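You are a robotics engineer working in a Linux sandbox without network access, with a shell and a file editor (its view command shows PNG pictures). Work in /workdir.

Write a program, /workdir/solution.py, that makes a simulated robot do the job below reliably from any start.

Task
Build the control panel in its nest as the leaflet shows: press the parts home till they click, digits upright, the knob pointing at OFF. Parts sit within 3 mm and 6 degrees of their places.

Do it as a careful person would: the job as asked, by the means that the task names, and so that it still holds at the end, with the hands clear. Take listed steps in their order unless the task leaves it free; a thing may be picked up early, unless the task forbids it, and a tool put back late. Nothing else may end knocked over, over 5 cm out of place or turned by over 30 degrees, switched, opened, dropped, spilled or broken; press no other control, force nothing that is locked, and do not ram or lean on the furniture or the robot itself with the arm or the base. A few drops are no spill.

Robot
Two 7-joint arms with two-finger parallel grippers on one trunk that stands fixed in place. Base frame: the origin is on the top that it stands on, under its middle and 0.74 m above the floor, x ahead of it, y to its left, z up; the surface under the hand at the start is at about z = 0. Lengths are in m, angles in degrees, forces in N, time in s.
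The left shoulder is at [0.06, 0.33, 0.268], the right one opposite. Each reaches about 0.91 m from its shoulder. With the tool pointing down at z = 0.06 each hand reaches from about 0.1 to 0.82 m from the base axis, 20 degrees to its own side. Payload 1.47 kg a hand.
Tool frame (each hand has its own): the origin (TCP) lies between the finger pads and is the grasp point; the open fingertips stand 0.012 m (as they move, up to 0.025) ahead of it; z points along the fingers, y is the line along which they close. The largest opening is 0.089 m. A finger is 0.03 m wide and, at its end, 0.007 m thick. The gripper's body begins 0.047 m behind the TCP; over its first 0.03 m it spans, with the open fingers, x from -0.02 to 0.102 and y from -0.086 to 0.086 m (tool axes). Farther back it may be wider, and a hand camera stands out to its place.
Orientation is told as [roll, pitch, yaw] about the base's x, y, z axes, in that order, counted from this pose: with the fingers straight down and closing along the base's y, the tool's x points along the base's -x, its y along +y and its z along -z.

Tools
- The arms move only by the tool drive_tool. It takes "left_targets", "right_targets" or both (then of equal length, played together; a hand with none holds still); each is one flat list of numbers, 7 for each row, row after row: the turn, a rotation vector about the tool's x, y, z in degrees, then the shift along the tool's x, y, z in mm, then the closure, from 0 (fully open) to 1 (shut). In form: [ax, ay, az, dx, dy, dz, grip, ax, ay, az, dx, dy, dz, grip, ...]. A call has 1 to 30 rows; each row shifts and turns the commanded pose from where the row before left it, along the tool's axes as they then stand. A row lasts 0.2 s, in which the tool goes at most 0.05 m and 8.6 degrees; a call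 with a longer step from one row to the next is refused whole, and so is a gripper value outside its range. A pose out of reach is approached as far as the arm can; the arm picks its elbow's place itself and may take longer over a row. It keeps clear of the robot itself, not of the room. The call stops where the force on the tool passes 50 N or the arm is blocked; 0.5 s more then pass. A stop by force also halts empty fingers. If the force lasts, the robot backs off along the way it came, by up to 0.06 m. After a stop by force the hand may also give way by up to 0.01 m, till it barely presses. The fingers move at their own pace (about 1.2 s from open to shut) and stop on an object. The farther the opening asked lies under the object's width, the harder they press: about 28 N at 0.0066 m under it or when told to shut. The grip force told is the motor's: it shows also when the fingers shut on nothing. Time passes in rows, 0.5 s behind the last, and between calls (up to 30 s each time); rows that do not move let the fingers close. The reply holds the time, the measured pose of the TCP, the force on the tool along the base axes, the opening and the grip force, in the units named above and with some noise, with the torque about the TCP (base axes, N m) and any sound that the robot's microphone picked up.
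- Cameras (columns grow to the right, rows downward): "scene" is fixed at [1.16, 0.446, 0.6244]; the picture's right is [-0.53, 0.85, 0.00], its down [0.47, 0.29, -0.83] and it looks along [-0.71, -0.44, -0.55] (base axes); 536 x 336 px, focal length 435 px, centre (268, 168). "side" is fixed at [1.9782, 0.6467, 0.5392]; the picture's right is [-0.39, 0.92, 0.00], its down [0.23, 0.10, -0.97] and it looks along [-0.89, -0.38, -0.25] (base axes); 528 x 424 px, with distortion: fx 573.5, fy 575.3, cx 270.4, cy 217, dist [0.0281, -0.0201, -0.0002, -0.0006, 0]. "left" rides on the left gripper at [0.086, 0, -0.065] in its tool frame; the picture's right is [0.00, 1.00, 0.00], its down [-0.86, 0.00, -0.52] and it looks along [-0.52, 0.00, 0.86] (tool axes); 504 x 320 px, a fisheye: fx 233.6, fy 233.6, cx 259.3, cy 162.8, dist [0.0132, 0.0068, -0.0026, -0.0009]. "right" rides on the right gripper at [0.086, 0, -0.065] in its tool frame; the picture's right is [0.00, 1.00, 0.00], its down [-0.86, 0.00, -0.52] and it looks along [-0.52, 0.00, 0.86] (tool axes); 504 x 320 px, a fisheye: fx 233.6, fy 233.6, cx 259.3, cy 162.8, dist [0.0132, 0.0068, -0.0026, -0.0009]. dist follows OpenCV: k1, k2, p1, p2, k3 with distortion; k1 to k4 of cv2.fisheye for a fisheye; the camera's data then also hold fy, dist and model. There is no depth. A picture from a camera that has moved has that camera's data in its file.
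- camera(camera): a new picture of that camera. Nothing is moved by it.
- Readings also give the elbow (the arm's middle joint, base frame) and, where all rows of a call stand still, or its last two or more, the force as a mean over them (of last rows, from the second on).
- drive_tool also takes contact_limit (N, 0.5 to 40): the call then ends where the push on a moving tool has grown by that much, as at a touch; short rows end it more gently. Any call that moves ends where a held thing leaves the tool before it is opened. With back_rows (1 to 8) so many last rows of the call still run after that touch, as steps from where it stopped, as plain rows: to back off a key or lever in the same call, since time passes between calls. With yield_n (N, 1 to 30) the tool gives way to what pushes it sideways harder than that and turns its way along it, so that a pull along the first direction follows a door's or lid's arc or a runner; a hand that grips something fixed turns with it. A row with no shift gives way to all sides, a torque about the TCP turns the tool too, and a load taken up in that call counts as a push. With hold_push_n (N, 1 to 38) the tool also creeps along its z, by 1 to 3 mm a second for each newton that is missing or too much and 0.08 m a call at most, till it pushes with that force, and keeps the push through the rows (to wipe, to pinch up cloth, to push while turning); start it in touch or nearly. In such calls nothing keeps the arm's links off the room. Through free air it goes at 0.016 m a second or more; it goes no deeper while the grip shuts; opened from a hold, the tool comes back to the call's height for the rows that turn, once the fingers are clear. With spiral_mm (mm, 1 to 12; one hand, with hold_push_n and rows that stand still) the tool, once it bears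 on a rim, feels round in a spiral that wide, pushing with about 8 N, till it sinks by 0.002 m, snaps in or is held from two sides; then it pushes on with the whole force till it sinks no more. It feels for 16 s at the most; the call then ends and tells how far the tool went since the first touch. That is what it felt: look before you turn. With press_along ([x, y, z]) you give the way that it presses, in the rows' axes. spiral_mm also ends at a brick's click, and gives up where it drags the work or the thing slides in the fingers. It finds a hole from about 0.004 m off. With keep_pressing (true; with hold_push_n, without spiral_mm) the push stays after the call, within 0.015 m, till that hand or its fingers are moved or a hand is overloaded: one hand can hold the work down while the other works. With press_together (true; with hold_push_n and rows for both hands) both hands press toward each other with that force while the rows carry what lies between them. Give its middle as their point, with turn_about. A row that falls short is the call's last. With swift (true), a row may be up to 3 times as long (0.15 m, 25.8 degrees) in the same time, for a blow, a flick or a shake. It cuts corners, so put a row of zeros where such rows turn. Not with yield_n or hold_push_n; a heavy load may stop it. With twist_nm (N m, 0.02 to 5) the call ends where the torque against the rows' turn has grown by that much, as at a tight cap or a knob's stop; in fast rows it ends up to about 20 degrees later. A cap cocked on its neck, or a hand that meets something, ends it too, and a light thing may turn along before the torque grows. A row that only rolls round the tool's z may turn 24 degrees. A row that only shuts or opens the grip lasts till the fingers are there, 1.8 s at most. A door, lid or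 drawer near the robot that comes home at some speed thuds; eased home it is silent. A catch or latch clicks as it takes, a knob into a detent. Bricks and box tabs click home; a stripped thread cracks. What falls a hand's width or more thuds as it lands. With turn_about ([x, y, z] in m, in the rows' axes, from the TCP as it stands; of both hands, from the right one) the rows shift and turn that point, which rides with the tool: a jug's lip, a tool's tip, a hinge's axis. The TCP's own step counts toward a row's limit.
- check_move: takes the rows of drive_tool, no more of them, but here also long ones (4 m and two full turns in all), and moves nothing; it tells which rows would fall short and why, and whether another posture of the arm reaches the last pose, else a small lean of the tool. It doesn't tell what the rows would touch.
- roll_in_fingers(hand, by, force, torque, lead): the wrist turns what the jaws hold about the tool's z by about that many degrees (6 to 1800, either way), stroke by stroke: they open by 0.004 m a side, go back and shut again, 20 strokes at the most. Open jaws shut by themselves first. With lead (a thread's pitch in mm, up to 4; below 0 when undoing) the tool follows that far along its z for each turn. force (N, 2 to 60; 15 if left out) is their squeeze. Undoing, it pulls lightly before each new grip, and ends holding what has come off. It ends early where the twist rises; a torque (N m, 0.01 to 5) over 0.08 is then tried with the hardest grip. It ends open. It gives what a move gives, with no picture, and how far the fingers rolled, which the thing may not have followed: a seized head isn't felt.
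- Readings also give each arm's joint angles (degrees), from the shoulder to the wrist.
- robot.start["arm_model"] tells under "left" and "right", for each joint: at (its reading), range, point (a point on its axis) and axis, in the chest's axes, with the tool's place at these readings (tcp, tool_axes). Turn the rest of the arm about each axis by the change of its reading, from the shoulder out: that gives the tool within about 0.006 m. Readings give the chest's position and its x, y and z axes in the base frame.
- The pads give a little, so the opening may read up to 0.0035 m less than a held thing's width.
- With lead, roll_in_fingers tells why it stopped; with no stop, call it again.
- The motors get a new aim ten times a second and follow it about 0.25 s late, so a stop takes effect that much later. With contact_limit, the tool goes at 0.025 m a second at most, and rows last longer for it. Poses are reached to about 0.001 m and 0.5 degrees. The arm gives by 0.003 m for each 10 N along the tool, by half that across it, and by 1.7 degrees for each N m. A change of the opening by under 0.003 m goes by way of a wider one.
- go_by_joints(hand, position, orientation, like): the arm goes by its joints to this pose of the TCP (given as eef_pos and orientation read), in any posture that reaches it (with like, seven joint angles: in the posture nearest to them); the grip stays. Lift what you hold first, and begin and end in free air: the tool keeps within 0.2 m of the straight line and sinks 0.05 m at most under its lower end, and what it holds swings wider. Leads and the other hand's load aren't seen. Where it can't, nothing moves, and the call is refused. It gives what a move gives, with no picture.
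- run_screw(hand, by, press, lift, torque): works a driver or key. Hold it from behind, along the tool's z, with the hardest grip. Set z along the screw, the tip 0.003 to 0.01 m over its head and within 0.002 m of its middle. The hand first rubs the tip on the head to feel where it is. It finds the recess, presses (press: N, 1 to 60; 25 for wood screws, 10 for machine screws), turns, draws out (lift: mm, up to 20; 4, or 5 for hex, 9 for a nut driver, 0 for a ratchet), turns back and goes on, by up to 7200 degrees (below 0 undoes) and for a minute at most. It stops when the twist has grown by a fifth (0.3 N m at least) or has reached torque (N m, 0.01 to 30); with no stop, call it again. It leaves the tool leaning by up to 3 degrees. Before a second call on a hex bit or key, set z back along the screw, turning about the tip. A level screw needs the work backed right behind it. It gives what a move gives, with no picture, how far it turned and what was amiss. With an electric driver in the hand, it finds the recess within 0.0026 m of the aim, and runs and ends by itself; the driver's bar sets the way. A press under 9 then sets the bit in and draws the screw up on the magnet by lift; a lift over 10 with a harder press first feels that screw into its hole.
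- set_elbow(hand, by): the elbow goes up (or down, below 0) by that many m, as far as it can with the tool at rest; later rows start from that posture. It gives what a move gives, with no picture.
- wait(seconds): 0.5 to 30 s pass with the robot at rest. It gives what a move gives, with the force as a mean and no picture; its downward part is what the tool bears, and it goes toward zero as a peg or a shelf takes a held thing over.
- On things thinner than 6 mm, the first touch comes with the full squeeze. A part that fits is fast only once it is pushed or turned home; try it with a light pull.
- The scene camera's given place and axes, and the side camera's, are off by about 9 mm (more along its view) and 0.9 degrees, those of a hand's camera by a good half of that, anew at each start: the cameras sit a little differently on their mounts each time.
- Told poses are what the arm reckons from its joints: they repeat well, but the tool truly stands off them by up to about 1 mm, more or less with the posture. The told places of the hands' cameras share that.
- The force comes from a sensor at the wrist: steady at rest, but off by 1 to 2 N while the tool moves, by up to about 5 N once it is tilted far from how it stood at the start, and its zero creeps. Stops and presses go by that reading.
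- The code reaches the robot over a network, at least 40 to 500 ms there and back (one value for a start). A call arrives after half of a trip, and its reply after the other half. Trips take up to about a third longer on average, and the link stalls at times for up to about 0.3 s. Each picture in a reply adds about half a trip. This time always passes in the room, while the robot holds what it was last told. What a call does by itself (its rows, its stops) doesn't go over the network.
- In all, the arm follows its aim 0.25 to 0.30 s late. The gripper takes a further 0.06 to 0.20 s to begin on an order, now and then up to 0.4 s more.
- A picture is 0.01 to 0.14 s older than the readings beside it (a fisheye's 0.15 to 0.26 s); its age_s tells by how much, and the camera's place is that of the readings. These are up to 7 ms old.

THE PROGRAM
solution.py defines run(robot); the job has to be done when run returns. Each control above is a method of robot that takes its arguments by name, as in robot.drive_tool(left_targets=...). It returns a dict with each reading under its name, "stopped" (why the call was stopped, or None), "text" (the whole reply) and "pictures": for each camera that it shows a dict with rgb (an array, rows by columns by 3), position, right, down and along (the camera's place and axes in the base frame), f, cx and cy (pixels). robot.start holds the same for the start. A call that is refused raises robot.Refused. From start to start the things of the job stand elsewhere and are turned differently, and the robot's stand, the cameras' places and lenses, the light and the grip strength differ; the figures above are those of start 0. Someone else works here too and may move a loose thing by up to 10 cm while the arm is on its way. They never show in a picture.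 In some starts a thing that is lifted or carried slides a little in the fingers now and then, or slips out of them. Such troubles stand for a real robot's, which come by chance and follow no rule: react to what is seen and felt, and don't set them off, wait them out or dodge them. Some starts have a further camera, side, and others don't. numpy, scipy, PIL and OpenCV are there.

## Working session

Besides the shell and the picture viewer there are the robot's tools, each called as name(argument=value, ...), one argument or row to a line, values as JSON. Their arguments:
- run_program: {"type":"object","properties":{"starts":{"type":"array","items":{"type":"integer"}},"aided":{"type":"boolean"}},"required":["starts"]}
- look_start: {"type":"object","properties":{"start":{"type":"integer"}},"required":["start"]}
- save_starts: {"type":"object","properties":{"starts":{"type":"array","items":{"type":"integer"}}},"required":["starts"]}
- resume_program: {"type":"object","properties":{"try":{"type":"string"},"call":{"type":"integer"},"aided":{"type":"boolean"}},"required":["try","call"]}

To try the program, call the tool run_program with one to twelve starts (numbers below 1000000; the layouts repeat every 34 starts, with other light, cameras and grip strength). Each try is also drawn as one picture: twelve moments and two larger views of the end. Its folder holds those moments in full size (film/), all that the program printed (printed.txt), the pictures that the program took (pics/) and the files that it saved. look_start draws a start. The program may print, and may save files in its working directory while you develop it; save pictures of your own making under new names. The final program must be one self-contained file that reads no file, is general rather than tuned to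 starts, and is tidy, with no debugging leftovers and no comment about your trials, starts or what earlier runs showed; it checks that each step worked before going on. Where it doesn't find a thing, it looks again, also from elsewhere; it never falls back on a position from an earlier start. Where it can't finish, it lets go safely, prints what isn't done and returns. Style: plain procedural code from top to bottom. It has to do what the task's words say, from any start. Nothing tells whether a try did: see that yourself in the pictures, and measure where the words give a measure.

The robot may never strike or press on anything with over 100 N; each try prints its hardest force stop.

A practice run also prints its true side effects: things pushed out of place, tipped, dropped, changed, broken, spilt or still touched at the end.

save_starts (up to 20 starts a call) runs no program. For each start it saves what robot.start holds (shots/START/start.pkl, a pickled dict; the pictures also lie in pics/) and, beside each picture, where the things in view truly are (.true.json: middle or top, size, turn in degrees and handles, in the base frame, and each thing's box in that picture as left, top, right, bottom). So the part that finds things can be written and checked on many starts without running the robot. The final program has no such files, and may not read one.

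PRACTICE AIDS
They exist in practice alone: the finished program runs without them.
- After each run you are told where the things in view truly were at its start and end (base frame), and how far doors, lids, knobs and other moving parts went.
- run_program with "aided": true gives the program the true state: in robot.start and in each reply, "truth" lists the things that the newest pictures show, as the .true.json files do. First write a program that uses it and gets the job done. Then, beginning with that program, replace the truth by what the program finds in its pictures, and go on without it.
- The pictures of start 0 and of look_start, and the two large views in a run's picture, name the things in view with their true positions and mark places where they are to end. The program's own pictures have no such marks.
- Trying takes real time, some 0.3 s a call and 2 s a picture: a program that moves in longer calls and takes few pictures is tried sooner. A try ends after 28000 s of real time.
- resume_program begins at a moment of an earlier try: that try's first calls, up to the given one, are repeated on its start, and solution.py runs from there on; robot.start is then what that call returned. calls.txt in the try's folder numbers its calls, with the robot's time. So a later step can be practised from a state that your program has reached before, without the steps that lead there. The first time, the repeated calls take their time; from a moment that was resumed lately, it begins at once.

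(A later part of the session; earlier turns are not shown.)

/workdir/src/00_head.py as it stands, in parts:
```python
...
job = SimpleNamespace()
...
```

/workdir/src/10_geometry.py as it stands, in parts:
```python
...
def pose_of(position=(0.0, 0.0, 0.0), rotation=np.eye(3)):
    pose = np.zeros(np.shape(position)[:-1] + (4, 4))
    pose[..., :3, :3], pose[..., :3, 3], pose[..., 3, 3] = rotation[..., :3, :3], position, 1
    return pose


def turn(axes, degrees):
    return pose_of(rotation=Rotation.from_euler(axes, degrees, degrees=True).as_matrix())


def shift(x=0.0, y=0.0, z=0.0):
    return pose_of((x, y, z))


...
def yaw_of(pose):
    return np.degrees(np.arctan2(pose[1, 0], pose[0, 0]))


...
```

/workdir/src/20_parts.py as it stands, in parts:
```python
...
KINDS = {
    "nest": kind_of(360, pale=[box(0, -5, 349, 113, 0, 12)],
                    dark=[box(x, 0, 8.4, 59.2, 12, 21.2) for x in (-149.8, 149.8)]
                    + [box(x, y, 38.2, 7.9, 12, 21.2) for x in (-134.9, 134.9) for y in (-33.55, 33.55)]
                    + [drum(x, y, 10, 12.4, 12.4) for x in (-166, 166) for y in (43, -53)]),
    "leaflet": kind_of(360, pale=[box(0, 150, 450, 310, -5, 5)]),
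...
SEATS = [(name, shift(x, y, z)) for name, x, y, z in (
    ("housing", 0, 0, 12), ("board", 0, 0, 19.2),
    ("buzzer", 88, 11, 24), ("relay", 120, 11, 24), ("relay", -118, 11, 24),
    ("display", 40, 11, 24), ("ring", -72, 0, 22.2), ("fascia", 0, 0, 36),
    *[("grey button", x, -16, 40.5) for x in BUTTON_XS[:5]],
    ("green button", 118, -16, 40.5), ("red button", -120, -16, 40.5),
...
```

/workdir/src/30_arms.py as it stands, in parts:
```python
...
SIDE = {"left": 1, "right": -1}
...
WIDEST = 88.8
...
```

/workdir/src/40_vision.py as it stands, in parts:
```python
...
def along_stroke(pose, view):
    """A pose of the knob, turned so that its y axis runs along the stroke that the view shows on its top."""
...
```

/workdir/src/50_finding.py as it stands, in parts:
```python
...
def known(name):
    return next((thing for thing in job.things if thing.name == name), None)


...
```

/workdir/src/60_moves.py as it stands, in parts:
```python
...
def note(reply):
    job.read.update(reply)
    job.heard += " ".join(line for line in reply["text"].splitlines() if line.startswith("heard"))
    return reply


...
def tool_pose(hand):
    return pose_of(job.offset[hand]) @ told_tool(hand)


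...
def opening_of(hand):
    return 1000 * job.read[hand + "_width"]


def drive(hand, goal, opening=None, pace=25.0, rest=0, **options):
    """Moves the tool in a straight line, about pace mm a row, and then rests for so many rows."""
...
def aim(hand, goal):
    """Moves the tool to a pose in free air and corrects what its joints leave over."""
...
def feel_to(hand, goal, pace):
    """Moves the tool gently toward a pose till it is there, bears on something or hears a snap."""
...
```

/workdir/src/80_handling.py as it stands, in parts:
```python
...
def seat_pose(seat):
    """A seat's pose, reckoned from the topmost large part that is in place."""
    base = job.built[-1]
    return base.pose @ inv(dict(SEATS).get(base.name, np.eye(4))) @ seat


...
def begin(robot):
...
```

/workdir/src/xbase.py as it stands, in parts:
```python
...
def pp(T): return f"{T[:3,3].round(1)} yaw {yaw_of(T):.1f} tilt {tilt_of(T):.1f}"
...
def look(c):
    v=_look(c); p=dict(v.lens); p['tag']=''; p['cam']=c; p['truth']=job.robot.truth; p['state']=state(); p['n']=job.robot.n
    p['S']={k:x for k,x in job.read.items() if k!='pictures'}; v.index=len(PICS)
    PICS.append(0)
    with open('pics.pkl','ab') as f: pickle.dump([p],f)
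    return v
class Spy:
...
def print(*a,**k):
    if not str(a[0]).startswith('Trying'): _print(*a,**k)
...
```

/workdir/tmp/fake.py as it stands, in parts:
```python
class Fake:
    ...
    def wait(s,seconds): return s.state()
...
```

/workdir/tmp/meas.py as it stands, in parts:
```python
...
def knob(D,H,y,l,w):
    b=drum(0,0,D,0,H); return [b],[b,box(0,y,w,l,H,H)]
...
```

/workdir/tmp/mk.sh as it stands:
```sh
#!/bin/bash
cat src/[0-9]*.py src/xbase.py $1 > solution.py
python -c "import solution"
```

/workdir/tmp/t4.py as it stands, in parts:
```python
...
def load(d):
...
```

```bash
cd /workdir; cat > tmp/x2.py <<'E'

def run(robot):
    f=open('/workdir/runs/032_start54/pics.pkl','rb')
    while f.peek(1): p=pickle.load(f)[0]
    S=pickle.loads(p['state']); st=pickle.load(open('/workdir/runs/032_start54/start.pkl','rb'))
    spy=Spy(robot); spy.start=st; begin(spy); job.read=dict(p['S']); job.mount=S['mount']; job.offset=S['offset']
    job.things=[SimpleNamespace(kind=KINDS[t['name']],views=[],**t) for t in S['things']]
    job.built=[known('fascia')]; h='right'; job.closure[h]=1-27/WIDEST; knob=known('knob'); seat=seat_pose(SEATS[-1][1])
    def angle(tag):
        v=look(h); a=round(yaw_of(inv(seat)@along_stroke(tool_pose(h)@knob.in_hand,v)),1)
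        print(tag,a,pp(tool_pose(h)),opening_of(h),job.read[h+'_wrist_force'],job.read[h+'_wrist_torque'],job.heard); return a
    a=angle('touch'); low=tool_pose(h)
    drive(h,shift(z=4)@low,rest=2); a=angle('up 4')
    low=low@turn('z',a); drive(h,shift(z=4)@low,rest=2,twist_nm=0.15); print(job.read['stopped']); a=angle('turned')
    feel_to(h,shift(z=-2)@low,3); angle('touch')
    drive(h,tool_pose(h),rest=6,hold_push_n=12); angle('pressed')
    drive(h,tool_pose(h),51,rest=2); angle('open'); drive(h,shift(z=60)@low)
E
tmp/mk.sh tmp/x2.py; for f in runs/02[69]_*/log.txt runs/032_*/log.txt; do grep -A7 " KNOB" $f | tail -8 | grep -E "grip|touch|press" | sed -E 's/.*grip \[.*\]/grip/; s/.*touch/touch/; s/.*press/press/' | tr '\n' ' ' | cut -c1-200; echo; done
```

```text
grip -0.5 touch [0. -0.5 -1. ] [-0.1, -0.3, 0.6] heard: snap 



grip -0.2 touch [-0. -0.5 -0.9] [0.3, -0.5, 3.3] heard: snap 

grip -0.1 touch [-0.1 -0.4 -1.3] [-0.6, 0.4, 0.9] heard: snap 

grip -0.2 touch [0.1 -1.2 -0.3] [-0.7, 0.0, 3.6]  press False [0.8 -1.4 -1.3] [-3.8, 1.8, 10.8] heard: snap  

grip -0.3 touch [0.3 -0.7 -0.1] [-0.2, -0.4, 2.5]  press False [1.2 -0.9 -0.8] [-3.8, 3.6, 12.9] heard: snap  

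grip -0.2 touch [0.5 -0.5 -1.1] [-0.3, 1.6, 0.8] heard: snap 

grip -0.3 touch [-0.2 0.1 -1.3] [-0.4, -0.4, 4.3] heard: snap 

grip -0.1 touch [-0.1 -0.3 -1. ] [-1.7, -0.2, 2.7] heard: snap 

grip -0.2 touch [0.2 0.4 -1. ] [-0.5, 0.2, 3.3] heard: snap 

grip -0.5 touch [0.4 0. -1.3] [-1.6, 1.1, 3.8] heard: snap 

grip -0.2 touch [0.4 -0.3 -0.8] [0.0, -0.1, 0.1] heard: snap 

grip -0.2 touch [0.5 0.4 -1.1] [-0.5, -0.8, 3.2] heard: snap 

grip -0.7 touch [0.6 0. -1.2] [-1.6, 0.0, 3.1] heard: snap 

grip -0.3 touch [0.2 0.4 -1. ] [-0.9, 0.3, 1.2] heard: snap 

grip -0.1 touch [-0.4 -0.3 -1.2] [0.1, -0.5, 2.1] heard: snap 

grip -0.1 touch [0.5 0.3 7.3] [-0.1, -0.4, -0.1]  press True [0.2 0.3 -1.2] [-0.9, -0.7, 0.8] heard: snap it sank and bears again, or is held fro 

grip -0.4 touch [0.5 0.5 7. ] [1.1, -1.1, -1.2]  press True [0.2 0.1 -1.1] [0.0, -1.5, 0.3] heard: snap it sank and bears again, or is held fro 

grip -0.3 touch [0.5 0.6 -0.9] [-0.7, 0.1, 3.1]  press False [0.5 0.8 -2.1] [-5.5, -2.6, 11.9] heard: snap  

grip -0.2 touch [0.3 -0.2 -0.3] [0.0, -0.2, 0.3] heard: snap 


grip -0.5 touch [0.1 0.3 -0.7] [0.6, 1.8, 2.8] heard: snap 

grip -0.2 touch [0.3 -0.1 -1.2] [-0.5, -1.0, 2.3] heard: snap 

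grip -0.1 touch [0.4 -0.1 -1.4] [0.2, 2.8, 3.5] heard: snap 

grip -0.3 touch [-0.4 0.7 -1.2] [-0.5, 0.2, 0.3] heard: snap 

grip -0.4 touch [0.2 0. -1.1] [0.2, -0.8, 1.3] heard: snap 
```

resume_program(
  try="032_start54",
  call=917,
  aided=true,
)

```text
start 54: the program ran to its end; ended at 1638 s after 18 calls; force stops 0; side effects: none; picture: runs/034_start54/film.png
truly, at the start (base frame, m): panel housing middle [0.464, 0.064, 0.015], turned 178.0 degrees; circuit board middle [0.64, -0.252, 0.028], turned -147.0 degrees; light ring middle [0.733, 0.121, 0.013], turned 125.0 degrees; relay middle [0.586, 0.187, 0.009], turned 83.0 degrees; relay middle [0.832, 0.093, 0.009], turned -25.0 degrees; display module middle [0.519, 0.147, 0.01], turned 82.0 degrees; buzzer middle [0.884, -0.121, 0.009], turned -130.0 degrees; fascia middle [0.312, -0.2, 0.016], turned -11.0 degrees; red power button middle [0.356, 0.202, 0.009], turned 59.0 degrees; grey option button middle [0.485, 0.207, 0.009], turned 146.0 degrees; grey option button middle [0.105, 0.084, 0.009], turned -32.0 degrees; grey option button middle [0.393, 0.197, 0.009], turned 97.0 degrees; grey option button middle [0.426, 0.174, 0.009], turned -170.0 degrees; grey option button middle [0.259, -0.06, 0.009], turned 152.0 degrees; green start button middle [0.269, 0.205, 0.009], turned -166.0 degrees; display window middle [0.141, 0.212, 0.006], turned -3.0 degrees
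truly, at the end (base frame, m): panel housing middle [0.47, -0.05, 0.027], turned 0.0 degrees; circuit board middle [0.47, -0.049, 0.04], turned 180.0 degrees; light ring middle [0.542, -0.05, 0.035], turned -119.0 degrees; relay middle [0.588, -0.06, 0.033], turned -179.0 degrees; relay middle [0.35, -0.06, 0.033], turned 180.0 degrees; display module middle [0.43, -0.06, 0.034], turned 180.0 degrees; buzzer middle [0.382, -0.06, 0.033], turned 145.0 degrees; fascia middle [0.47, -0.05, 0.042], turned 180.0 degrees; red power button middle [0.59, -0.034, 0.049], turned 140.0 degrees; grey option button middle [0.416, -0.034, 0.049], turned 10.0 degrees; grey option button middle [0.468, -0.034, 0.049], turned -169.0 degrees; grey option button middle [0.39, -0.034, 0.049], turned 143.0 degrees; grey option button middle [0.442, -0.034, 0.049], turned 82.0 degrees; grey option button middle [0.494, -0.034, 0.049], turned 38.0 degrees; green start button middle [0.352, -0.034, 0.049], turned 135.0 degrees; display window middle [0.43, -0.061, 0.05], turned 0.0 degrees
touch -9.1 [542.  -39.1  80.4] yaw 89.7 tilt 179.9 34.3 [-0.7, 0.3, 3.2] [-0.08, -0.09, -0.02] 
up 4 -9.1 [542.1 -39.1  83.7] yaw 89.7 tilt 179.9 34.3 [-0.9, 0.3, 0.2] [-0.03, -0.12, -0.02] 
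None
turned -0.1 [540.8 -39.1  84.2] yaw 98.7 tilt 179.9 34.3 [-2.6, 0.0, 0.0] [-0.02, -0.09, -0.05] 
touch 0.8 [540.7 -39.   79.9] yaw 98.6 tilt 179.8 34.3 [-5.3, 0.5, -0.6] [-0.02, -0.11, -0.09] heard: snap, pop
pressed 0.4 [540.7 -38.4  79.4] yaw 98.7 tilt 179.6 34.3 [-12.0, -3.3, 11.9] [-0.22, 0.07, -0.1] heard: snap, pop
open -0.6 [540.5 -38.5  79.5] yaw 98.7 tilt 179.7 51.4 [-0.8, 0.5, 0.5] [-0.06, -0.12, -0.03] heard: snap, pop
```

```bash
cd /workdir; grep -n "pop" runs/0[2-3]*/trace.txt | cut -c1-300; cat runs/034_start54/trace.txt | cut -c1-250; cat runs/0[23]*/trace.txt | grep -o "heard: [a-z, ]*" | sort | uniq -c
```

```text
runs/029_start60/trace.txt:186:300 drive l {} [258.8 186.8  62.7] [0.0, 1.3, 0.8] w 22.4 F [0.3, -1.1, -0.1] [  38  -26   -3  172   -1   34 -144]  ['heard: pop']
runs/032_start57/trace.txt:208:304 drive r {} [346.4 -55.2 126.1] [-0.1, -0.5, -89.3] w 19.2 F [0.1, -0.2, -0.2] [ 36  -5   8 140   0  45 -47]  ['heard: pop']
runs/034_start54/trace.txt:3:9 drive r {'contact_limit': 5} [540.8 -39.2  80.2] [-0.1, 0.0, -81.4] w 34.3 F [-4.2, 0.4, -0.2] [ 29  28   3 105  -2  47 -66] stopped in row 2 (right hand): the force on the tool changed by as much as was asked; the commanded pose now lies on the row's line, as far alon
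3 drive r {} [542.2 -39.3  84. ] [0.1, 0.0, -90.3] w 34.3 F [-0.9, 0.3, 0.1] [ 30  27   1 105   0  48 -58]  
6 drive r {'twist_nm': 0.15} [540.9 -39.3  84.4] [-0.1, 0.0, -81.3] w 34.3 F [-2.3, -0.2, -0.1] [ 29  27   3 105  -2  48 -66]  
9 drive r {'contact_limit': 5} [540.8 -39.2  80.2] [-0.1, 0.0, -81.4] w 34.3 F [-4.2, 0.4, -0.2] [ 29  28   3 105  -2  47 -66] stopped in row 2 (right hand): the force on the tool changed by as much as was asked; the commanded pose now lies on the ro
12 drive r {'hold_push_n': 12} [540.8 -38.7  79.8] [-0.3, -0.2, -81.3] w 34.3 F [-11.9, -3.5, 12.2] [ 29  28   3 105  -2  48 -66]  
15 drive r {} [540.6 -38.7  79.7] [-0.2, -0.2, -81.3] w 51.4 F [-0.9, 0.4, 0.4] [ 29  28   3 105  -2  48 -66]  
18 drive r {} [543.3 -40.7 135.1] [0.1, 0.3, -81.3] w 51.4 F [-0.6, 0.3, 0.3] [ 28  23   3 102  -1  54 -67]  
      2 heard: pop
    561 heard: snap
      1 heard: snap, pop
      2 heard: thud
```

```bash
cd /workdir; sed -n 180,190p runs/029_start60/trace.txt | sed 's/stopped in.*along the line/STOP/' | cut -c1-420; grep -E "^(29[0-9]|30[0-5])/" runs/029_start60/log.txt | cut -c1-200; echo;  sed -n 202,211p runs/032_start57/trace.txt | cut -c1-420; grep -E "^(29[0-9]|30[0-9]|31[0-9])/" runs/032_start57/log.txt | cut -c1-200; grep -n "pop" runs/01*/printed.txt | cut -c1-250
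```

```text
292 go_by l {} [256.1 186.4 126.3] [0.0, 0.2, 0.3] w 16.0 F [0.6, -1.1, -0.1] [  37  -40   -1  169   -1   52 -143]  
295 drive l {} [258.3 186.7  90.1] [-0.2, 1.2, 0.3] w 16.0 F [0.1, -0.9, 0.0] [  37  -32   -2  171   -1   42 -144]  
296 drive l {} [258.3 186.8  91.4] [0.0, 1.7, 0.8] w 16.0 F [0.1, -1.2, 0.3] [  37  -32   -3  170    0   43 -144]  
297 drive l {} [258.  185.7  90.4] [0.0, 1.7, 0.8] w 16.0 F [0.2, -1.2, 0.1] [  37  -32   -2  170    0   43 -144]  
298 drive l {'contact_limit': 5} [258.7 186.3  62.7] [0.4, 1.1, 0.3] w 16.0 F [0.1, -1.1, 1.0] [  38  -25   -2  172   -1   34 -143] stopped in row 11 (left hand): the force on the tool changed by as much as was asked; the commanded pose now lies on the row's line, as far along as the tool got 
299 drive l {'contact_limit': 5} [258.8 186.8  62.7] [0.0, 1.3, 0.3] w 16.0 F [-1.4, -1.3, 1.5] [  38  -26   -3  172   -1   34 -144] stopped in row 2 (left hand): the force on the tool changed by as much as was asked; the commanded pose now lies on the row's line, as far along as the tool got ['heard: snap']
300 drive l {} [258.8 186.8  62.7] [0.0, 1.3, 0.8] w 22.4 F [0.3, -1.1, -0.1] [  38  -26   -3  172   -1   34 -144]  ['heard: pop']
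301 drive l {} [258.5 187.1 127.4] [0.0, 1.2, 0.7] w 22.4 F [0.4, -1.4, 0.0] [  38  -39   -3  168   -1   52 -143]  
304 go_by l {} [178.1 151.3 109.4] [16.4, -6.3, -28.7] w 22.4 F [0.3, -1.1, 0.3] [  68  -40    4  171  -16   56 -127]  
305 go_by l {} [118.1 129.  109.8] [30.9, -18.3, -61.2] w 22.4 F [0.0, -1.4, 0.2] [  96  -40   12  175  -31   59 -112]  
306 go_by l {} [-18.6 134.2  95.8] [17.7, 4.7, -100.6] w 22.4 F [0.4, -1.3, 0.1] [ 120  -32    5  169  -14   55 -148]  
290/56  grip [-0.1 0.4 -0.2 0.1 0.1 -0.1] 0.0
294/57  in hand [0.4 0.1 0.1 -0. -1.6 0.5] [0.66] | true [0.9 -0.2 -1.8] tilt 0/1 yaw 0
299/57  base [0. -0.1 -0. ] touch [0.6 0.4 1.9] [-1.4, -1.3, 1.5] heard: snap
303/58  seated [1.2 0.1 0.5] [0.77] heard: snapheard: pop | true [1.2 -0.3 0.6] tilt 0/0 yaw 0

296 go_by r {} [347.2 -57.6 126.4] [-0.1, 0.1, -89.8] w 16.0 F [0.2, 0.1, -0.1] [ 37  -5   7 141   1  44 -48]  
299 drive r {} [346.2 -55.8  90.7] [-0.2, -0.7, -89.3] w 16.0 F [0.0, -0.2, 0.1] [ 37   0   7 142   0  38 -46]  
300 drive r {} [347.8 -55.7  90.5] [-0.2, -0.7, -89.3] w 16.0 F [-0.1, -0.2, -0.1] [ 37   0   7 142  -1  38 -46]  
301 drive r {} [346.8 -56.6  91.9] [-0.2, -0.7, -89.3] w 16.0 F [-0.1, 0.1, 0.0] [ 37   0   7 142   0  39 -46]  
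302 drive r {'contact_limit': 5} [347.4 -55.7  61.4] [-0.2, -0.6, -89.3] w 16.0 F [0.0, -0.3, 1.2] [ 37   4   7 143  -2  33 -46] stopped in row 12 (right hand): the force on the tool changed by as much as was asked; the commanded pose now lies on the row's line, as far along as the tool got ['heard: snap']
303 drive r {} [345.7 -55.8  61.2] [-0.2, -0.6, -89.3] w 19.2 F [0.0, -0.3, 0.1] [ 37   4   7 143  -2  33 -46]  
304 drive r {} [346.4 -55.2 126.1] [-0.1, -0.5, -89.3] w 19.2 F [0.1, -0.2, -0.2] [ 36  -5   8 140   0  45 -47]  ['heard: pop']
307 go_by r {} [534.  -35.9 125.6] [6.6, 3.9, -100.9] w 19.2 F [-0.1, -0.1, 0.3] [ 33  18  -1 113  -2  41 -45]  
308 go_by r {} [709.2 -86.7  93.7] [17.4, 4.6, -109.9] w 19.2 F [-0.2, -0.1, 0.3] [ 28  42  -7  86  -6  37 -42]  
311 go_by r {} [ 725.2 -104.1   93.6] [-17.6, 4.6, -163.8] w 19.2 F [0.5, -0.2, 0.1] [ 9 53  8 62 13 62 -9]  
292/47  grip [-0.1 -0.2 0.4 0.1 -0.4 -0. ] 0.0
298/48  in hand [-1. 0.6 -0. 0. 1. 0.4] [0.66] | true [-0.7 0.3 -0.4] tilt 0/1 yaw 0
302/48  base [-0. 0.6 -0.1] touch [0.5 0.3 0.4] [0.0, -0.3, 1.2] heard: snap
306/49  seated [0.2 0.8 0. ] [0.76] heard: snapheard: pop | true [-0.9 -0.5 0.5] tilt 0/0 yaw 1
313/51 RELAY [744.8 -69.6 -0. ] yaw 73.8 tilt 0.0 0.75 2.17 607 | true [-0.8 -0.4 0.5] tilt 0/0 yaw 0
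313/51 MOVE relay right [738.6 -67.8 31. ] yaw -16.2 tilt 165.0 -> [365.8 105.4 31. ] yaw 60.0 tilt 165.0
317/52  hover [-0.7 -1. -0. 0. 0. 0. ] [0.62] | true [-0.1 0.5 0.5] tilt 0/0 yaw 0
runs/014_start11/printed.txt:35:open 662.7 [379.  -11.1  74.5] w 32.0 F [0.1, -1.5, -0.1] M [-0.05, 0.03, -0.04]  ['heard: pop']
```

```bash
cd /workdir; cat > tmp/x2h.py <<'E'

def setup(robot):
    global knob,seat,h
    f=open('/workdir/runs/032_start54/pics.pkl','rb')
    while f.peek(1): p=pickle.load(f)[0]
    S=pickle.loads(p['state']); st=pickle.load(open('/workdir/runs/032_start54/start.pkl','rb'))
    spy=Spy(robot); spy.start=st; begin(spy); job.read=dict(p['S']); job.mount=S['mount']; job.offset=S['offset']
    job.things=[SimpleNamespace(kind=KINDS[t['name']],views=[],**t) for t in S['things']]; job.failed={x:[] for x in SIDE}
    job.built=[known('fascia')]; h='right'; job.closure[h]=1-27/WIDEST; knob=known('knob'); seat=seat_pose(SEATS[-1][1])
    note(spy.wait(seconds=.5))
def say(tag):
    print(tag,tool_pose(h)[:3,3].round(1),opening_of(h),job.read[h+'_wrist_force'],job.heard,'STOP'*bool(job.read['stopped'])); job.heard=''
E
cat tmp/x2h.py > tmp/x2.py; cat >> tmp/x2.py <<'E'
def run(robot):
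    setup(robot); low=tool_pose(h)
    drive(h,tool_pose(h),rest=6,hold_push_n=12); say('press')
    drive(h,shift(z=1)@tool_pose(h),rest=2); say('relax')
    for k in range(8):
        drive(h,shift(-1.5)@tool_pose(h),rest=2); p='pop' in job.heard; say('side')
        if p: break
    drive(h,tool_pose(h),60,rest=2); say('open')
    note(job.robot.wait(seconds=3)); say('wait')
    drive(h,shift(z=45)@low); drive(h,shift(z=45)@low,10,rest=3)
    feel_to(h,shift(z=5)@low,3); say('touch top')
    for n in (6,12,25):
        drive(h,tool_pose(h),rest=6,hold_push_n=n); say(f'press top {n}')
    drive(h,shift(z=45)@low); drive(h,shift(z=45)@low,51,rest=3); aim(h,shift(z=25)@low); feel_to(h,shift(z=1)@low,5)
    drive(h,tool_pose(h),27,rest=3); say('grip')
    drive(h,shift(z=2)@tool_pose(h),rest=2,pace=1); say('pull 2')
    drive(h,shift(z=2)@tool_pose(h),rest=2,pace=1); say('pull 4')
    feel_to(h,shift(z=-3)@low,3); say('down')
    drive(h,tool_pose(h),rest=6,hold_push_n=12); say('press')
    drive(h,tool_pose(h),51,rest=2); say('open'); drive(h,shift(z=60)@low); say('up')
E
tmp/mk.sh tmp/x2.py; sed -n 25,42p runs/014_start11/printed.txt | cut -c1-200
```

```text
shut 635.6 [201.1 137.8  30. ] w 26.0 F [0.3, 0.3, -0.2] M [-0.04, 0.08, -0.02]  []
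   inhand window [-0.2   0.09  0.18  0.    0.04  0.57] [-0.13  0.11 29.69]
   inhand window [-0.15 -0.05  0.21  0.01 -0.08  0.29] [-0.28  0.06 29.89]
   base fascia [-1.17 -0.44 -0.34 -0.01 -0.15  0.04]
   exact 2 [-0.15  0.15  0.1  -0.08  0.05 -0.24]
touch off [-0.05  0.35  6.1  -0.08  0.15 -0.34] w 26.0 F [0.5, -0.2, -0.7] row 7 (the force on the too []
push3 off [ 0.25 -0.05 -0.9   0.22 -0.05  0.06] w 26.0 F [0.3, -1.1, 2.4]  ['heard: snap']
push6 off [ 0.25 -0.05 -0.9   0.22 -0.05  0.06] w 26.0 F [-0.5, -1.4, 6.2]  []
push10 off [ 0.35 -0.05 -0.9   0.22 -0.05  0.06] w 26.0 F [-2.4, 0.2, 10.0]  []
push15 off [ 0.35 -0.25 -1.    0.32 -0.15  0.16] w 26.0 F [-3.1, 3.5, 16.2]  []
open 662.7 [379.  -11.1  74.5] w 32.0 F [0.1, -1.5, -0.1] M [-0.05, 0.03, -0.04]  ['heard: pop']
SEATED window [ 0.14  0.09 -1.26  0.55  0.5   0.3 ] [39.91 10.46 44.05] yaw 0.22 tilt 0.76
[([0.379, -0.01, 0.05], -180.0, 0)]
```

resume_program(
  try="032_start54",
  call=917,
  aided=true,
)

```text
start 54: the program ran to its end; ended at 1674 s after 32 calls; force stops 0; side effects: none; picture: runs/035_start54/film.png
truly, at the start (base frame, m): panel housing middle [0.464, 0.064, 0.015], turned 178.0 degrees; circuit board middle [0.64, -0.252, 0.028], turned -147.0 degrees; light ring middle [0.733, 0.121, 0.013], turned 125.0 degrees; relay middle [0.586, 0.187, 0.009], turned 83.0 degrees; relay middle [0.832, 0.093, 0.009], turned -25.0 degrees; display module middle [0.519, 0.147, 0.01], turned 82.0 degrees; buzzer middle [0.884, -0.121, 0.009], turned -130.0 degrees; fascia middle [0.312, -0.2, 0.016], turned -11.0 degrees; red power button middle [0.356, 0.202, 0.009], turned 59.0 degrees; grey option button middle [0.485, 0.207, 0.009], turned 146.0 degrees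; grey option button middle [0.105, 0.084, 0.009], turned -32.0 degrees; grey option button middle [0.393, 0.197, 0.009], turned 97.0 degrees; grey option button middle [0.426, 0.174, 0.009], turned -170.0 degrees; grey option button middle [0.259, -0.06, 0.009], turned 152.0 degrees; green start button middle [0.269, 0.205, 0.009], turned -166.0 degrees; display window middle [0.141, 0.212, 0.006], turned -3.0 degrees
truly, at the end (base frame, m): panel housing middle [0.47, -0.049, 0.027], turned 0.0 degrees; circuit board middle [0.47, -0.049, 0.04], turned 180.0 degrees; light ring middle [0.542, -0.049, 0.035], turned -119.0 degrees; display module middle [0.43, -0.06, 0.034], turned 180.0 degrees; fascia middle [0.47, -0.049, 0.042], turned 180.0 degrees; red power button middle [0.59, -0.034, 0.049], turned 140.0 degrees; grey option button middle [0.416, -0.033, 0.049], turned 10.0 degrees; grey option button middle [0.468, -0.033, 0.049], turned -169.0 degrees; grey option button middle [0.39, -0.033, 0.049], turned 143.0 degrees; grey option button middle [0.442, -0.033, 0.049], turned 82.0 degrees; grey option button middle [0.494, -0.033, 0.049], turned 38.0 degrees; green start button middle [0.352, -0.033, 0.049], turned 135.0 degrees; display window middle [0.43, -0.06, 0.05], turned 0.0 degrees; program knob middle [0.542, -0.049, 0.058], turned 179.0 degrees; board rest middle [0.641, -0.179, 0.006], turned 174.0 degrees; fascia rest middle [0.304, -0.17, 0.008], turned 180.0 degrees
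press [542.1 -38.9  80.4] 34.7 [-6.1, -2.5, 11.9]  
relax [542.  -38.8  80.5] 34.7 [-5.0, -2.0, 10.1]  
side [541.9 -38.8  80.5] 34.7 [-0.4, -0.3, 8.3]  
side [541.6 -38.8  80.5] 34.7 [1.3, 0.1, 7.5]  
side [540.8 -38.8  80.6] 34.7 [1.9, -0.3, 7.2]  
side [539.5 -39.1  80.6] 34.7 [4.2, 0.8, 6.4]  
side [539.5 -39.1  80.6] 34.7 [5.7, 0.5, 5.9]  
side [539.3 -39.8  80.4] 34.7 [10.6, 1.6, 3.7] heard: pop 
open [539.6 -39.8  80.4] 59.8 [-1.0, 0.2, 0.3]  
wait [539.6 -39.8  80.4] 59.8 [-0.9, 0.3, 0.5]  
touch top [542.4 -38.8  93.3] 10.1 [-0.8, 0.8, 1.5]  STOP
press top 6 [542.8 -38.7  93.2] 10.5 [-2.4, -0.6, 5.9]  
press top 12 [543.1 -38.4  93.2] 10.5 [-3.0, -0.9, 10.2]  
press top 25 [544.1 -37.8  93. ] 10.9 [-9.1, -5.1, 25.3]  
grip [541.9 -39.7  81.5] 34.7 [-1.0, 0.3, 0.6]  
pull 2 [542.  -39.3  82.3] 34.7 [-1.3, -1.0, -2.3]  
pull 4 [541.5 -39.3  84.4] 34.7 [-1.4, -0.4, -3.9]  
down [542.1 -39.4  81.7] 34.7 [-1.1, -0.3, 0.7]  STOP
press [542.2 -39.3  81.6] 34.7 [-6.5, -3.5, 11.6]  
open [542.1 -39.5  81.7] 50.8 [-0.7, 0.2, 0.5]  
up [541.9 -38.8 133.9] 50.8 [-1.0, 0.4, 0.4]
```

```bash
cd /workdir; head -3 runs/035_start54/trace.txt | cut -c1-250; tail -40 runs/035_start54/calls.txt | head -14; cat tmp/x2h.py > tmp/x2.py; cat >> tmp/x2.py <<'E'
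def run(robot):
    print(robot.start['text'][-120:])
    setup(robot); low=tool_pose(h)
    def angle(tag):
        v=look(h); say(tag+' '+str(round(yaw_of(inv(seat)@along_stroke(tool_pose(h)@knob.in_hand,v)),1)))
    angle('first')
    drive(h,tool_pose(h),rest=6,hold_push_n=12); angle('press')
    drive(h,shift(z=2.5)@tool_pose(h),rest=2); say('relax')
    for k in range(9):
        drive(h,shift(-1.5)@tool_pose(h),rest=2); p='pop' in job.heard; say('side')
        if p: break
    drive(h,shift(4)@tool_pose(h),rest=2); say('back')
    for k in range(3): drive(h,shift(z=2)@tool_pose(h),rest=2,pace=1); say('pull')
    angle('up')
    feel_to(h,shift(z=-3)@low,3); say('down')
    drive(h,tool_pose(h),rest=6,hold_push_n=12); say('press')
    for k in range(4): drive(h,shift(z=2)@tool_pose(h),rest=2,pace=1); say('pull')
    feel_to(h,shift(z=-3)@low,3); say('down')
    drive(h,tool_pose(h),51,rest=2); say('open'); drive(h,shift(z=60)@low); say('up')
E
tmp/mk.sh tmp/x2.py
```

```text
2 drive r {'hold_push_n': 12} [542.2 -39.1  80.7] [0.0, -0.2, -90.4] w 34.7 F [-6.1, -2.5, 11.9] [ 30  28   1 105  -1  47 -58]  
3 drive r {} [542.1 -39.   80.8] [0.1, -0.1, -90.4] w 34.7 F [-5.0, -2.0, 10.1] [ 30  28   1 105  -1  47 -58]  
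4 drive r {} [542.  -39.   80.8] [0.2, 0.0, -90.4] w 34.7 F [-0.4, -0.3, 8.3] [ 30  28   1 105  -1  47 -58]  
910 1606.6 s go_by_joints
911 1608.0 s go_by_joints
912 1609.3 s wait
913 1609.5 s camera
914 1611.4 s drive_tool
915 1612.8 s drive_tool
916 1614.2 s drive_tool
917 1617.2 s drive_tool
918 1618.5 s wait
919 1620.7 s drive_tool
920 1622.1 s drive_tool
921 1623.5 s drive_tool
922 1624.9 s drive_tool
923 1626.3 s drive_tool
```

resume_program(
  try="032_start54",
  call=917,
)

```text
start 54: the program ran to its end; ended at 1659 s after 29 calls; force stops 0; side effects: none; picture: runs/036_start54/film.png
truly, at the start (base frame, m): panel housing middle [0.464, 0.064, 0.015], turned 178.0 degrees; circuit board middle [0.64, -0.252, 0.028], turned -147.0 degrees; light ring middle [0.733, 0.121, 0.013], turned 125.0 degrees; relay middle [0.586, 0.187, 0.009], turned 83.0 degrees; relay middle [0.832, 0.093, 0.009], turned -25.0 degrees; display module middle [0.519, 0.147, 0.01], turned 82.0 degrees; buzzer middle [0.884, -0.121, 0.009], turned -130.0 degrees; fascia middle [0.312, -0.2, 0.016], turned -11.0 degrees; red power button middle [0.356, 0.202, 0.009], turned 59.0 degrees; grey option button middle [0.485, 0.207, 0.009], turned 146.0 degrees; grey option button middle [0.105, 0.084, 0.009], turned -32.0 degrees; grey option button middle [0.393, 0.197, 0.009], turned 97.0 degrees; grey option button middle [0.426, 0.174, 0.009], turned -170.0 degrees; grey option button middle [0.259, -0.06, 0.009], turned 152.0 degrees; green start button middle [0.269, 0.205, 0.009], turned -166.0 degrees; display window middle [0.141, 0.212, 0.006], turned -3.0 degrees
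truly, at the end (base frame, m): panel housing middle [0.468, -0.05, 0.027], turned 0.0 degrees; circuit board middle [0.468, -0.05, 0.04], turned 180.0 degrees; light ring middle [0.54, -0.05, 0.035], turned -119.0 degrees; display module middle [0.428, -0.061, 0.034], turned 180.0 degrees; fascia middle [0.468, -0.05, 0.042], turned 180.0 degrees; red power button middle [0.588, -0.034, 0.049], turned 140.0 degrees; grey option button middle [0.414, -0.034, 0.049], turned 10.0 degrees; grey option button middle [0.466, -0.034, 0.049], turned -169.0 degrees; grey option button middle [0.388, -0.034, 0.049], turned 143.0 degrees; grey option button middle [0.44, -0.034, 0.049], turned 82.0 degrees; grey option button middle [0.492, -0.034, 0.049], turned 38.0 degrees; green start button middle [0.35, -0.034, 0.049], turned 135.0 degrees; display window middle [0.428, -0.061, 0.05], turned 0.0 degrees; program knob middle [0.54, -0.05, 0.058], turned 180.0 degrees; board rest middle [0.641, -0.179, 0.006], turned 174.0 degrees; fascia rest middle [0.304, -0.17, 0.008], turned 180.0 degrees
.0]
chest position: [0.0001, -0.0001, 0.268]
chest axes: [[1.0, 0.0, 0.0], [0.0, 1.0, 0.0], [0.0, 0.0, 1.0]]
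heard: snap
first -0.1 [541.9 -39.1  80.5] 34.7 [-1.5, -0.2, 3.3]  
press -1.2 [542.1 -38.7  80.4] 34.7 [-6.0, -2.7, 11.9]  
relax [541.9 -38.8  80.5] 34.7 [-2.6, 0.3, 6.0]  
side [541.8 -38.8  80.5] 34.7 [0.5, 0.4, 6.2]  
side [541.  -39.   80.7] 34.7 [1.1, 0.3, 6.1]  
side [539.7 -39.1  80.6] 34.7 [2.6, 0.1, 5.8]  
side [539.4 -39.2  80.6] 34.7 [4.0, 0.2, 5.0]  
side [539.3 -39.3  80.6] 34.7 [6.4, 0.8, 4.0]  
side [539.2 -40.1  81.3] 34.7 [10.3, 1.5, 2.5] heard: pop 
back [539.5 -39.9  80.6] 34.7 [2.4, -0.3, 4.8]  
pull [539.5 -39.8  80.7] 34.7 [2.8, -0.1, 3.0]  
pull [539.4 -39.6  81.2] 34.7 [4.1, 0.7, -0.1]  
pull [539.1 -39.7  82.6] 34.7 [4.8, 0.9, -2.7]  
up -0.2 [539.1 -39.8  82.6] 34.7 [4.7, 0.8, -2.6]  
down [539.8 -38.9  80.8] 34.7 [1.3, -0.3, 0.8]  STOP
press [540.  -38.4  80.4] 34.7 [-2.9, -2.2, 12.0]  
pull [539.9 -38.3  80.4] 34.7 [-1.5, -1.2, 8.6]  
pull [539.9 -38.3  80.4] 34.7 [0.2, -0.1, 5.2]  
pull [539.8 -38.4  80.5] 34.7 [2.0, 0.8, 1.6]  
pull [539.7 -38.6  80.7] 34.7 [2.9, 0.4, -1.1]  
down [539.8 -38.7  80.5] 34.7 [-0.1, 0.2, 1.2]  STOP
open [539.4 -39.   80.4] 50.8 [-0.9, 0.1, 0.8]  
up [542.4 -38.9 140.9] 50.8 [-0.8, 0.3, 0.2]
```

```bash
cd /workdir; cat tmp/x2h.py > tmp/x2.py; cat >> tmp/x2.py <<'E'
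def run(robot):
    print(robot.start['text'][-12:])
    setup(robot); low=tool_pose(h)
    def true(tag):
        look(h); say(tag+' '+str({t['name'][:7]:round(1000*t['centre'][2]) for t in job.robot.truth if t['name'] in('fascia','program knob','red power button')}))
    def side(n):
        for k in range(n):
            drive(h,shift(0,1.5)@tool_pose(h),rest=2)
            if 'pop' in job.heard: break
        say('side')
    def regrip(at,w):
        drive(h,tool_pose(h),w+12,rest=2); say('open'); aim(h,at); drive(h,tool_pose(h),w-8,rest=3); say('grip')
    def pull():
        drive(h,shift(z=5)@tool_pose(h),rest=2,pace=2); true('pull')
        feel_to(h,shift(z=-8)@tool_pose(h),3); say('down')
    drive(h,tool_pose(h),51,rest=2); drive(h,shift(z=40)@low); drive(h,tool_pose(h),26,rest=2)
    at=pose_of(seat_pose(shift(-120,-16,40.5+10+25))[:3,3],low)
    aim(h,shift(z=45)@at); aim(h,shift(z=20)@at); feel_to(h,at,4); regrip(at,14); pull()
    side(10); regrip(at,14); pull()
    drive(h,tool_pose(h),rest=6,hold_push_n=12); say('press'); regrip(at,14); pull()
    side(10); regrip(at,14)
    drive(h,tool_pose(h),rest=6,hold_push_n=12); say('press'); regrip(at,14); pull()
    drive(h,tool_pose(h),26,rest=2); say('open'); drive(h,shift(z=60)@tool_pose(h)); say('up')
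E
tmp/mk.sh tmp/x2.py
```

```text
(no output)
```

resume_program(
  try="032_start54",
  call=917,
  aided=true,
)

```text
start 54: the program ran to its end; ended at 1717 s after 65 calls; force stops 0; side effects: none; picture: runs/037_start54/film.png
truly, at the start (base frame, m): panel housing middle [0.464, 0.064, 0.015], turned 178.0 degrees; circuit board middle [0.64, -0.252, 0.028], turned -147.0 degrees; light ring middle [0.733, 0.121, 0.013], turned 125.0 degrees; relay middle [0.586, 0.187, 0.009], turned 83.0 degrees; relay middle [0.832, 0.093, 0.009], turned -25.0 degrees; display module middle [0.519, 0.147, 0.01], turned 82.0 degrees; buzzer middle [0.884, -0.121, 0.009], turned -130.0 degrees; fascia middle [0.312, -0.2, 0.016], turned -11.0 degrees; red power button middle [0.356, 0.202, 0.009], turned 59.0 degrees; grey option button middle [0.485, 0.207, 0.009], turned 146.0 degrees; grey option button middle [0.105, 0.084, 0.009], turned -32.0 degrees; grey option button middle [0.393, 0.197, 0.009], turned 97.0 degrees; grey option button middle [0.426, 0.174, 0.009], turned -170.0 degrees; grey option button middle [0.259, -0.06, 0.009], turned 152.0 degrees; green start button middle [0.269, 0.205, 0.009], turned -166.0 degrees; display window middle [0.141, 0.212, 0.006], turned -3.0 degrees
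truly, at the end (base frame, m): panel housing middle [0.47, -0.05, 0.027], turned 0.0 degrees; circuit board middle [0.47, -0.049, 0.04], turned 180.0 degrees; light ring middle [0.542, -0.05, 0.035], turned -119.0 degrees; display module middle [0.43, -0.06, 0.034], turned 179.0 degrees; fascia middle [0.47, -0.05, 0.042], turned 180.0 degrees; red power button middle [0.59, -0.034, 0.05], turned 138.0 degrees; grey option button middle [0.416, -0.034, 0.049], turned 10.0 degrees; grey option button middle [0.468, -0.034, 0.049], turned -169.0 degrees; grey option button middle [0.39, -0.034, 0.049], turned 143.0 degrees; grey option button middle [0.442, -0.034, 0.049], turned 82.0 degrees; grey option button middle [0.494, -0.034, 0.049], turned 38.0 degrees; green start button middle [0.352, -0.034, 0.049], turned 135.0 degrees; display window middle [0.43, -0.061, 0.05], turned 0.0 degrees; program knob middle [0.542, -0.05, 0.058], turned 179.0 degrees; board rest middle [0.641, -0.179, 0.006], turned 174.0 degrees; fascia rest middle [0.304, -0.17, 0.008], turned 180.0 degrees

heard: snap
open [590.2 -33.5  75.3] 25.5 [-0.9, 0.3, 0.6]  
grip [590.2 -33.5  76.3] 14.0 [-1.3, 0.1, 0.6] heard: pop 
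pull {'fascia': 42, 'red pow': 54, 'program': 58} [589.7 -33.7  81.6] 14.0 [-0.9, 0.3, 0.5]  
down [589.6 -33.6  77.5] 14.0 [-1.4, -0.1, 1.6]  STOP
side [590.3 -30.6  77.6] 14.0 [-3.9, -6.6, 3.0] heard: pop 
open [590.1 -31.6  77.4] 25.5 [-0.8, 0.3, 0.6]  
grip [590.1 -33.8  76.5] 14.0 [-0.8, 0.3, 0.3]  
pull {'fascia': 42, 'red pow': 55, 'program': 58} [590.2 -33.7  80.8] 14.0 [-1.0, 0.2, 0.6]  
down [590.  -34.2  76.7] 14.0 [-2.0, -0.6, 1.9] heard: snap STOP
press [589.6 -34.2  75.2] 14.0 [-8.6, -4.7, 12.2] heard: snap 
open [589.5 -34.3  75.3] 26.9 [-0.8, 0.1, 0.5]  
grip [589.4 -33.6  75. ] 14.0 [-3.3, -0.1, 0.9]  
pull {'fascia': 42, 'red pow': 55, 'program': 58} [590.1 -33.7  80.6] 14.0 [-1.1, 0.4, 0.4] heard: pop 
down [589.8 -33.6  76.2] 14.0 [-1.5, -0.1, 1.8]  STOP
side [590.4 -31.4  76.4] 14.0 [-2.2, -7.0, 2.6] heard: pop 
open [590.  -32.2  76.1] 26.9 [-0.9, 0.1, 0.5]  
grip [589.8 -33.4  75.9] 14.0 [-0.8, 0.1, 0.6]  
press [589.5 -34.1  74.8] 14.0 [-8.1, -4.8, 11.7] heard: snap, snap 
open [589.4 -34.3  74.9] 26.9 [-1.0, 0.2, 0.6]  
grip [589.6 -33.7  75.6] 14.0 [-2.4, 0.1, 0.9]  
pull {'fascia': 42, 'red pow': 54, 'program': 58} [589.6 -34.   80. ] 14.0 [-1.0, 0.2, 0.4] heard: pop 
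down [590.2 -33.9  76.6] 14.0 [-1.6, -0.2, 1.7]  STOP
open [590.2 -33.9  76.6] 26.9 [-0.8, 0.2, 0.5] heard: snap 
up [589.2 -34.3 136.2] 26.9 [-1.0, 0.1, 0.1]
```

```bash
cd /workdir; for f in runs/02[69]_*/trace.txt runs/032_*/trace.txt; do echo -n "${f:5:11} $(grep -o snap $f | wc -l) "; grep -A2 snap $f | sed -n 6,7p | sed -E 's/.*\{\} (\[[^]]*\]).* w /\1 w /; s/\] \[ *-?[0-9]+ .*/]/' | tr '\n' ' '; echo; done
```

```text
026_start21 14 [300.1  -5.9  60.9] w 19.2 F [-0.7, 0.5, 0.4] [299.9  -5.9 125.4] w 19.2 F [-0.7, 0.9, 0.2] 
026_start26 10 [257.2 -52.7  62.2] w 25.9 F [-0.6, 0.5, -0.6] [256.5 -53.4 127. ] w 25.9 F [-0.5, 0.3, -0.5] 
026_start33 9 [298.3  -8.6  60.8] w 19.2 F [0.0, 0.0, -0.4] [298.1  -8.4 125.3] w 19.2 F [-0.2, 0.3, -0.4] 
026_start37 14 [350.  -57.7  61. ] w 26.0 F [0.2, -0.2, 0.3] [349.9 -57.6 126.6] w 26.0 F [0.4, 0.0, 0.2] 
026_start38 14 [400.7  -7.5  61. ] w 19.2 F [-0.2, 0.6, 0.4] [399.7  -7.6 125.9] w 19.2 F [0.0, 0.3, 0.0] 
026_start40 14 [350.2  -8.3  61. ] w 19.1 F [0.1, 0.5, 0.3] [350.5  -8.5 125.7] w 19.1 F [-0.1, 0.5, -0.2] 
026_start42 14 [347.6 -58.2  61.9] w 25.8 F [-0.3, -0.3, 0.1] [346.4 -57.1 127.1] w 25.8 F [-0.2, -0.3, -0.4] 
026_start48 14 [350.2 -55.9  60.4] w 19.2 F [-0.1, -0.2, -0.3] [350.8 -55.8 125.7] w 19.2 F [-0.1, -0.1, -0.2] 
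026_start50 14 [357.  -51.5  61. ] w 22.4 F [0.8, 0.4, 0.5] [357.4 -51.9 125.9] w 22.4 F [0.7, 0.5, 0.7] 
029_start41 14 [349.8 -51.1  64. ] w 19.2 F [0.4, 0.2, -0.1] [349.6 -50.6 129. ] w 19.2 F [0.4, 0.4, 0.3] 
029_start44 14 [348.1 -57.5  61.5] w 26.0 F [0.4, 0.4, -0.3] [347.8 -57.8 126.4] w 26.0 F [0.2, 0.4, 0.1] 
029_start46 14 [350.3 -56.7  61.1] w 19.2 F [-0.1, 0.0, 0.6] [349.6 -56.4 125.7] w 19.2 F [0.0, 0.0, 0.2] 
029_start49 14 [399.2  -4.5  61.5] w 19.2 F [0.1, 0.2, -0.1] [398.8  -4.3 126.3] w 19.2 F [0.1, 0.0, 0.0] 
029_start51 14 [399.7  -5.4  62.2] w 19.2 F [0.2, -0.2, 0.0] [400.   -5.2 127.3] w 19.2 F [0.5, -0.5, -0.3] 
029_start53 14 [399.5  -7.   61.3] w 19.2 F [0.2, 0.0, -0.3] [398.2  -7.1 126.7] w 19.2 F [0.2, 0.1, -0.2] 
029_start54 14 [349.5 -55.5  62.7] w 19.2 F [0.0, 0.0, 0.2] [349.5 -55.1 127.1] w 19.2 F [0.1, -0.1, -0.1] 
029_start60 14 [257.6 -52.1  61.1] w 26.0 F [0.1, 0.6, 0.2] [257.8 -52.9 125.9] w 26.0 F [-0.3, 0.4, 0.1] 
029_start67 14 [299.2  -5.9  61.1] w 25.9 F [-0.7, -0.1, -0.2] [299.5  -5.9 126.2] w 25.9 F [-0.5, 0.4, -0.1] 
032_start52 14 [349.8 -55.7  62.6] w 19.1 F [-0.6, -0.5, -0.8] [349.4 -55.5 127.2] w 19.1 F [-0.5, -0.3, -0.9] 
032_start54 14 [350.  -57.3  60.7] w 19.2 F [0.6, -0.1, 0.3] [349.3 -57.2 125.6] w 19.2 F [0.6, 0.0, 0.1] 
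032_start56 14 [400.5 -56.8  60.5] w 19.1 F [-0.1, 0.3, 0.2] [399.6 -56.  125.2] w 19.1 F [-0.1, 0.1, -0.3] 
032_start57 4 [345.7 -55.8  61.2] w 19.2 F [0.0, -0.3, 0.1] [346.4 -55.2 126.1] w 19.2 F [0.1, -0.2, -0.2] 
032_start58 14 [350.6 -56.2  62.3] w 19.1 F [-0.1, -0.3, 0.4] [350.  -55.9 127.3] w 19.1 F [-0.2, -0.3, 0.2] 
032_start59 14 [349.7 -55.6  60.1] w 19.2 F [0.2, -1.0, -0.8] [349.2 -56.7 125.3] w 19.2 F [-0.5, -0.9, -0.7] 
032_start61 14 [350.1 -58.6  60.8] w 19.1 F [-0.2, -0.5, 0.3] [350.1 -58.9 125.8] w 19.1 F [-0.5, -0.3, 0.0] 
032_start70 14 [299.5  -8.6  62.7] w 19.3 F [0.4, 0.1, 0.3] [299.6  -8.6 127.4] w 19.3 F [0.6, 0.0, 0.3] 
032_start73 14 [249.   42.1  61.4] w 19.4 F [0.9, 0.2, 0.0] [249.9  41.7 126.1] w 19.4 F [0.7, -0.1, 0.0] 
```

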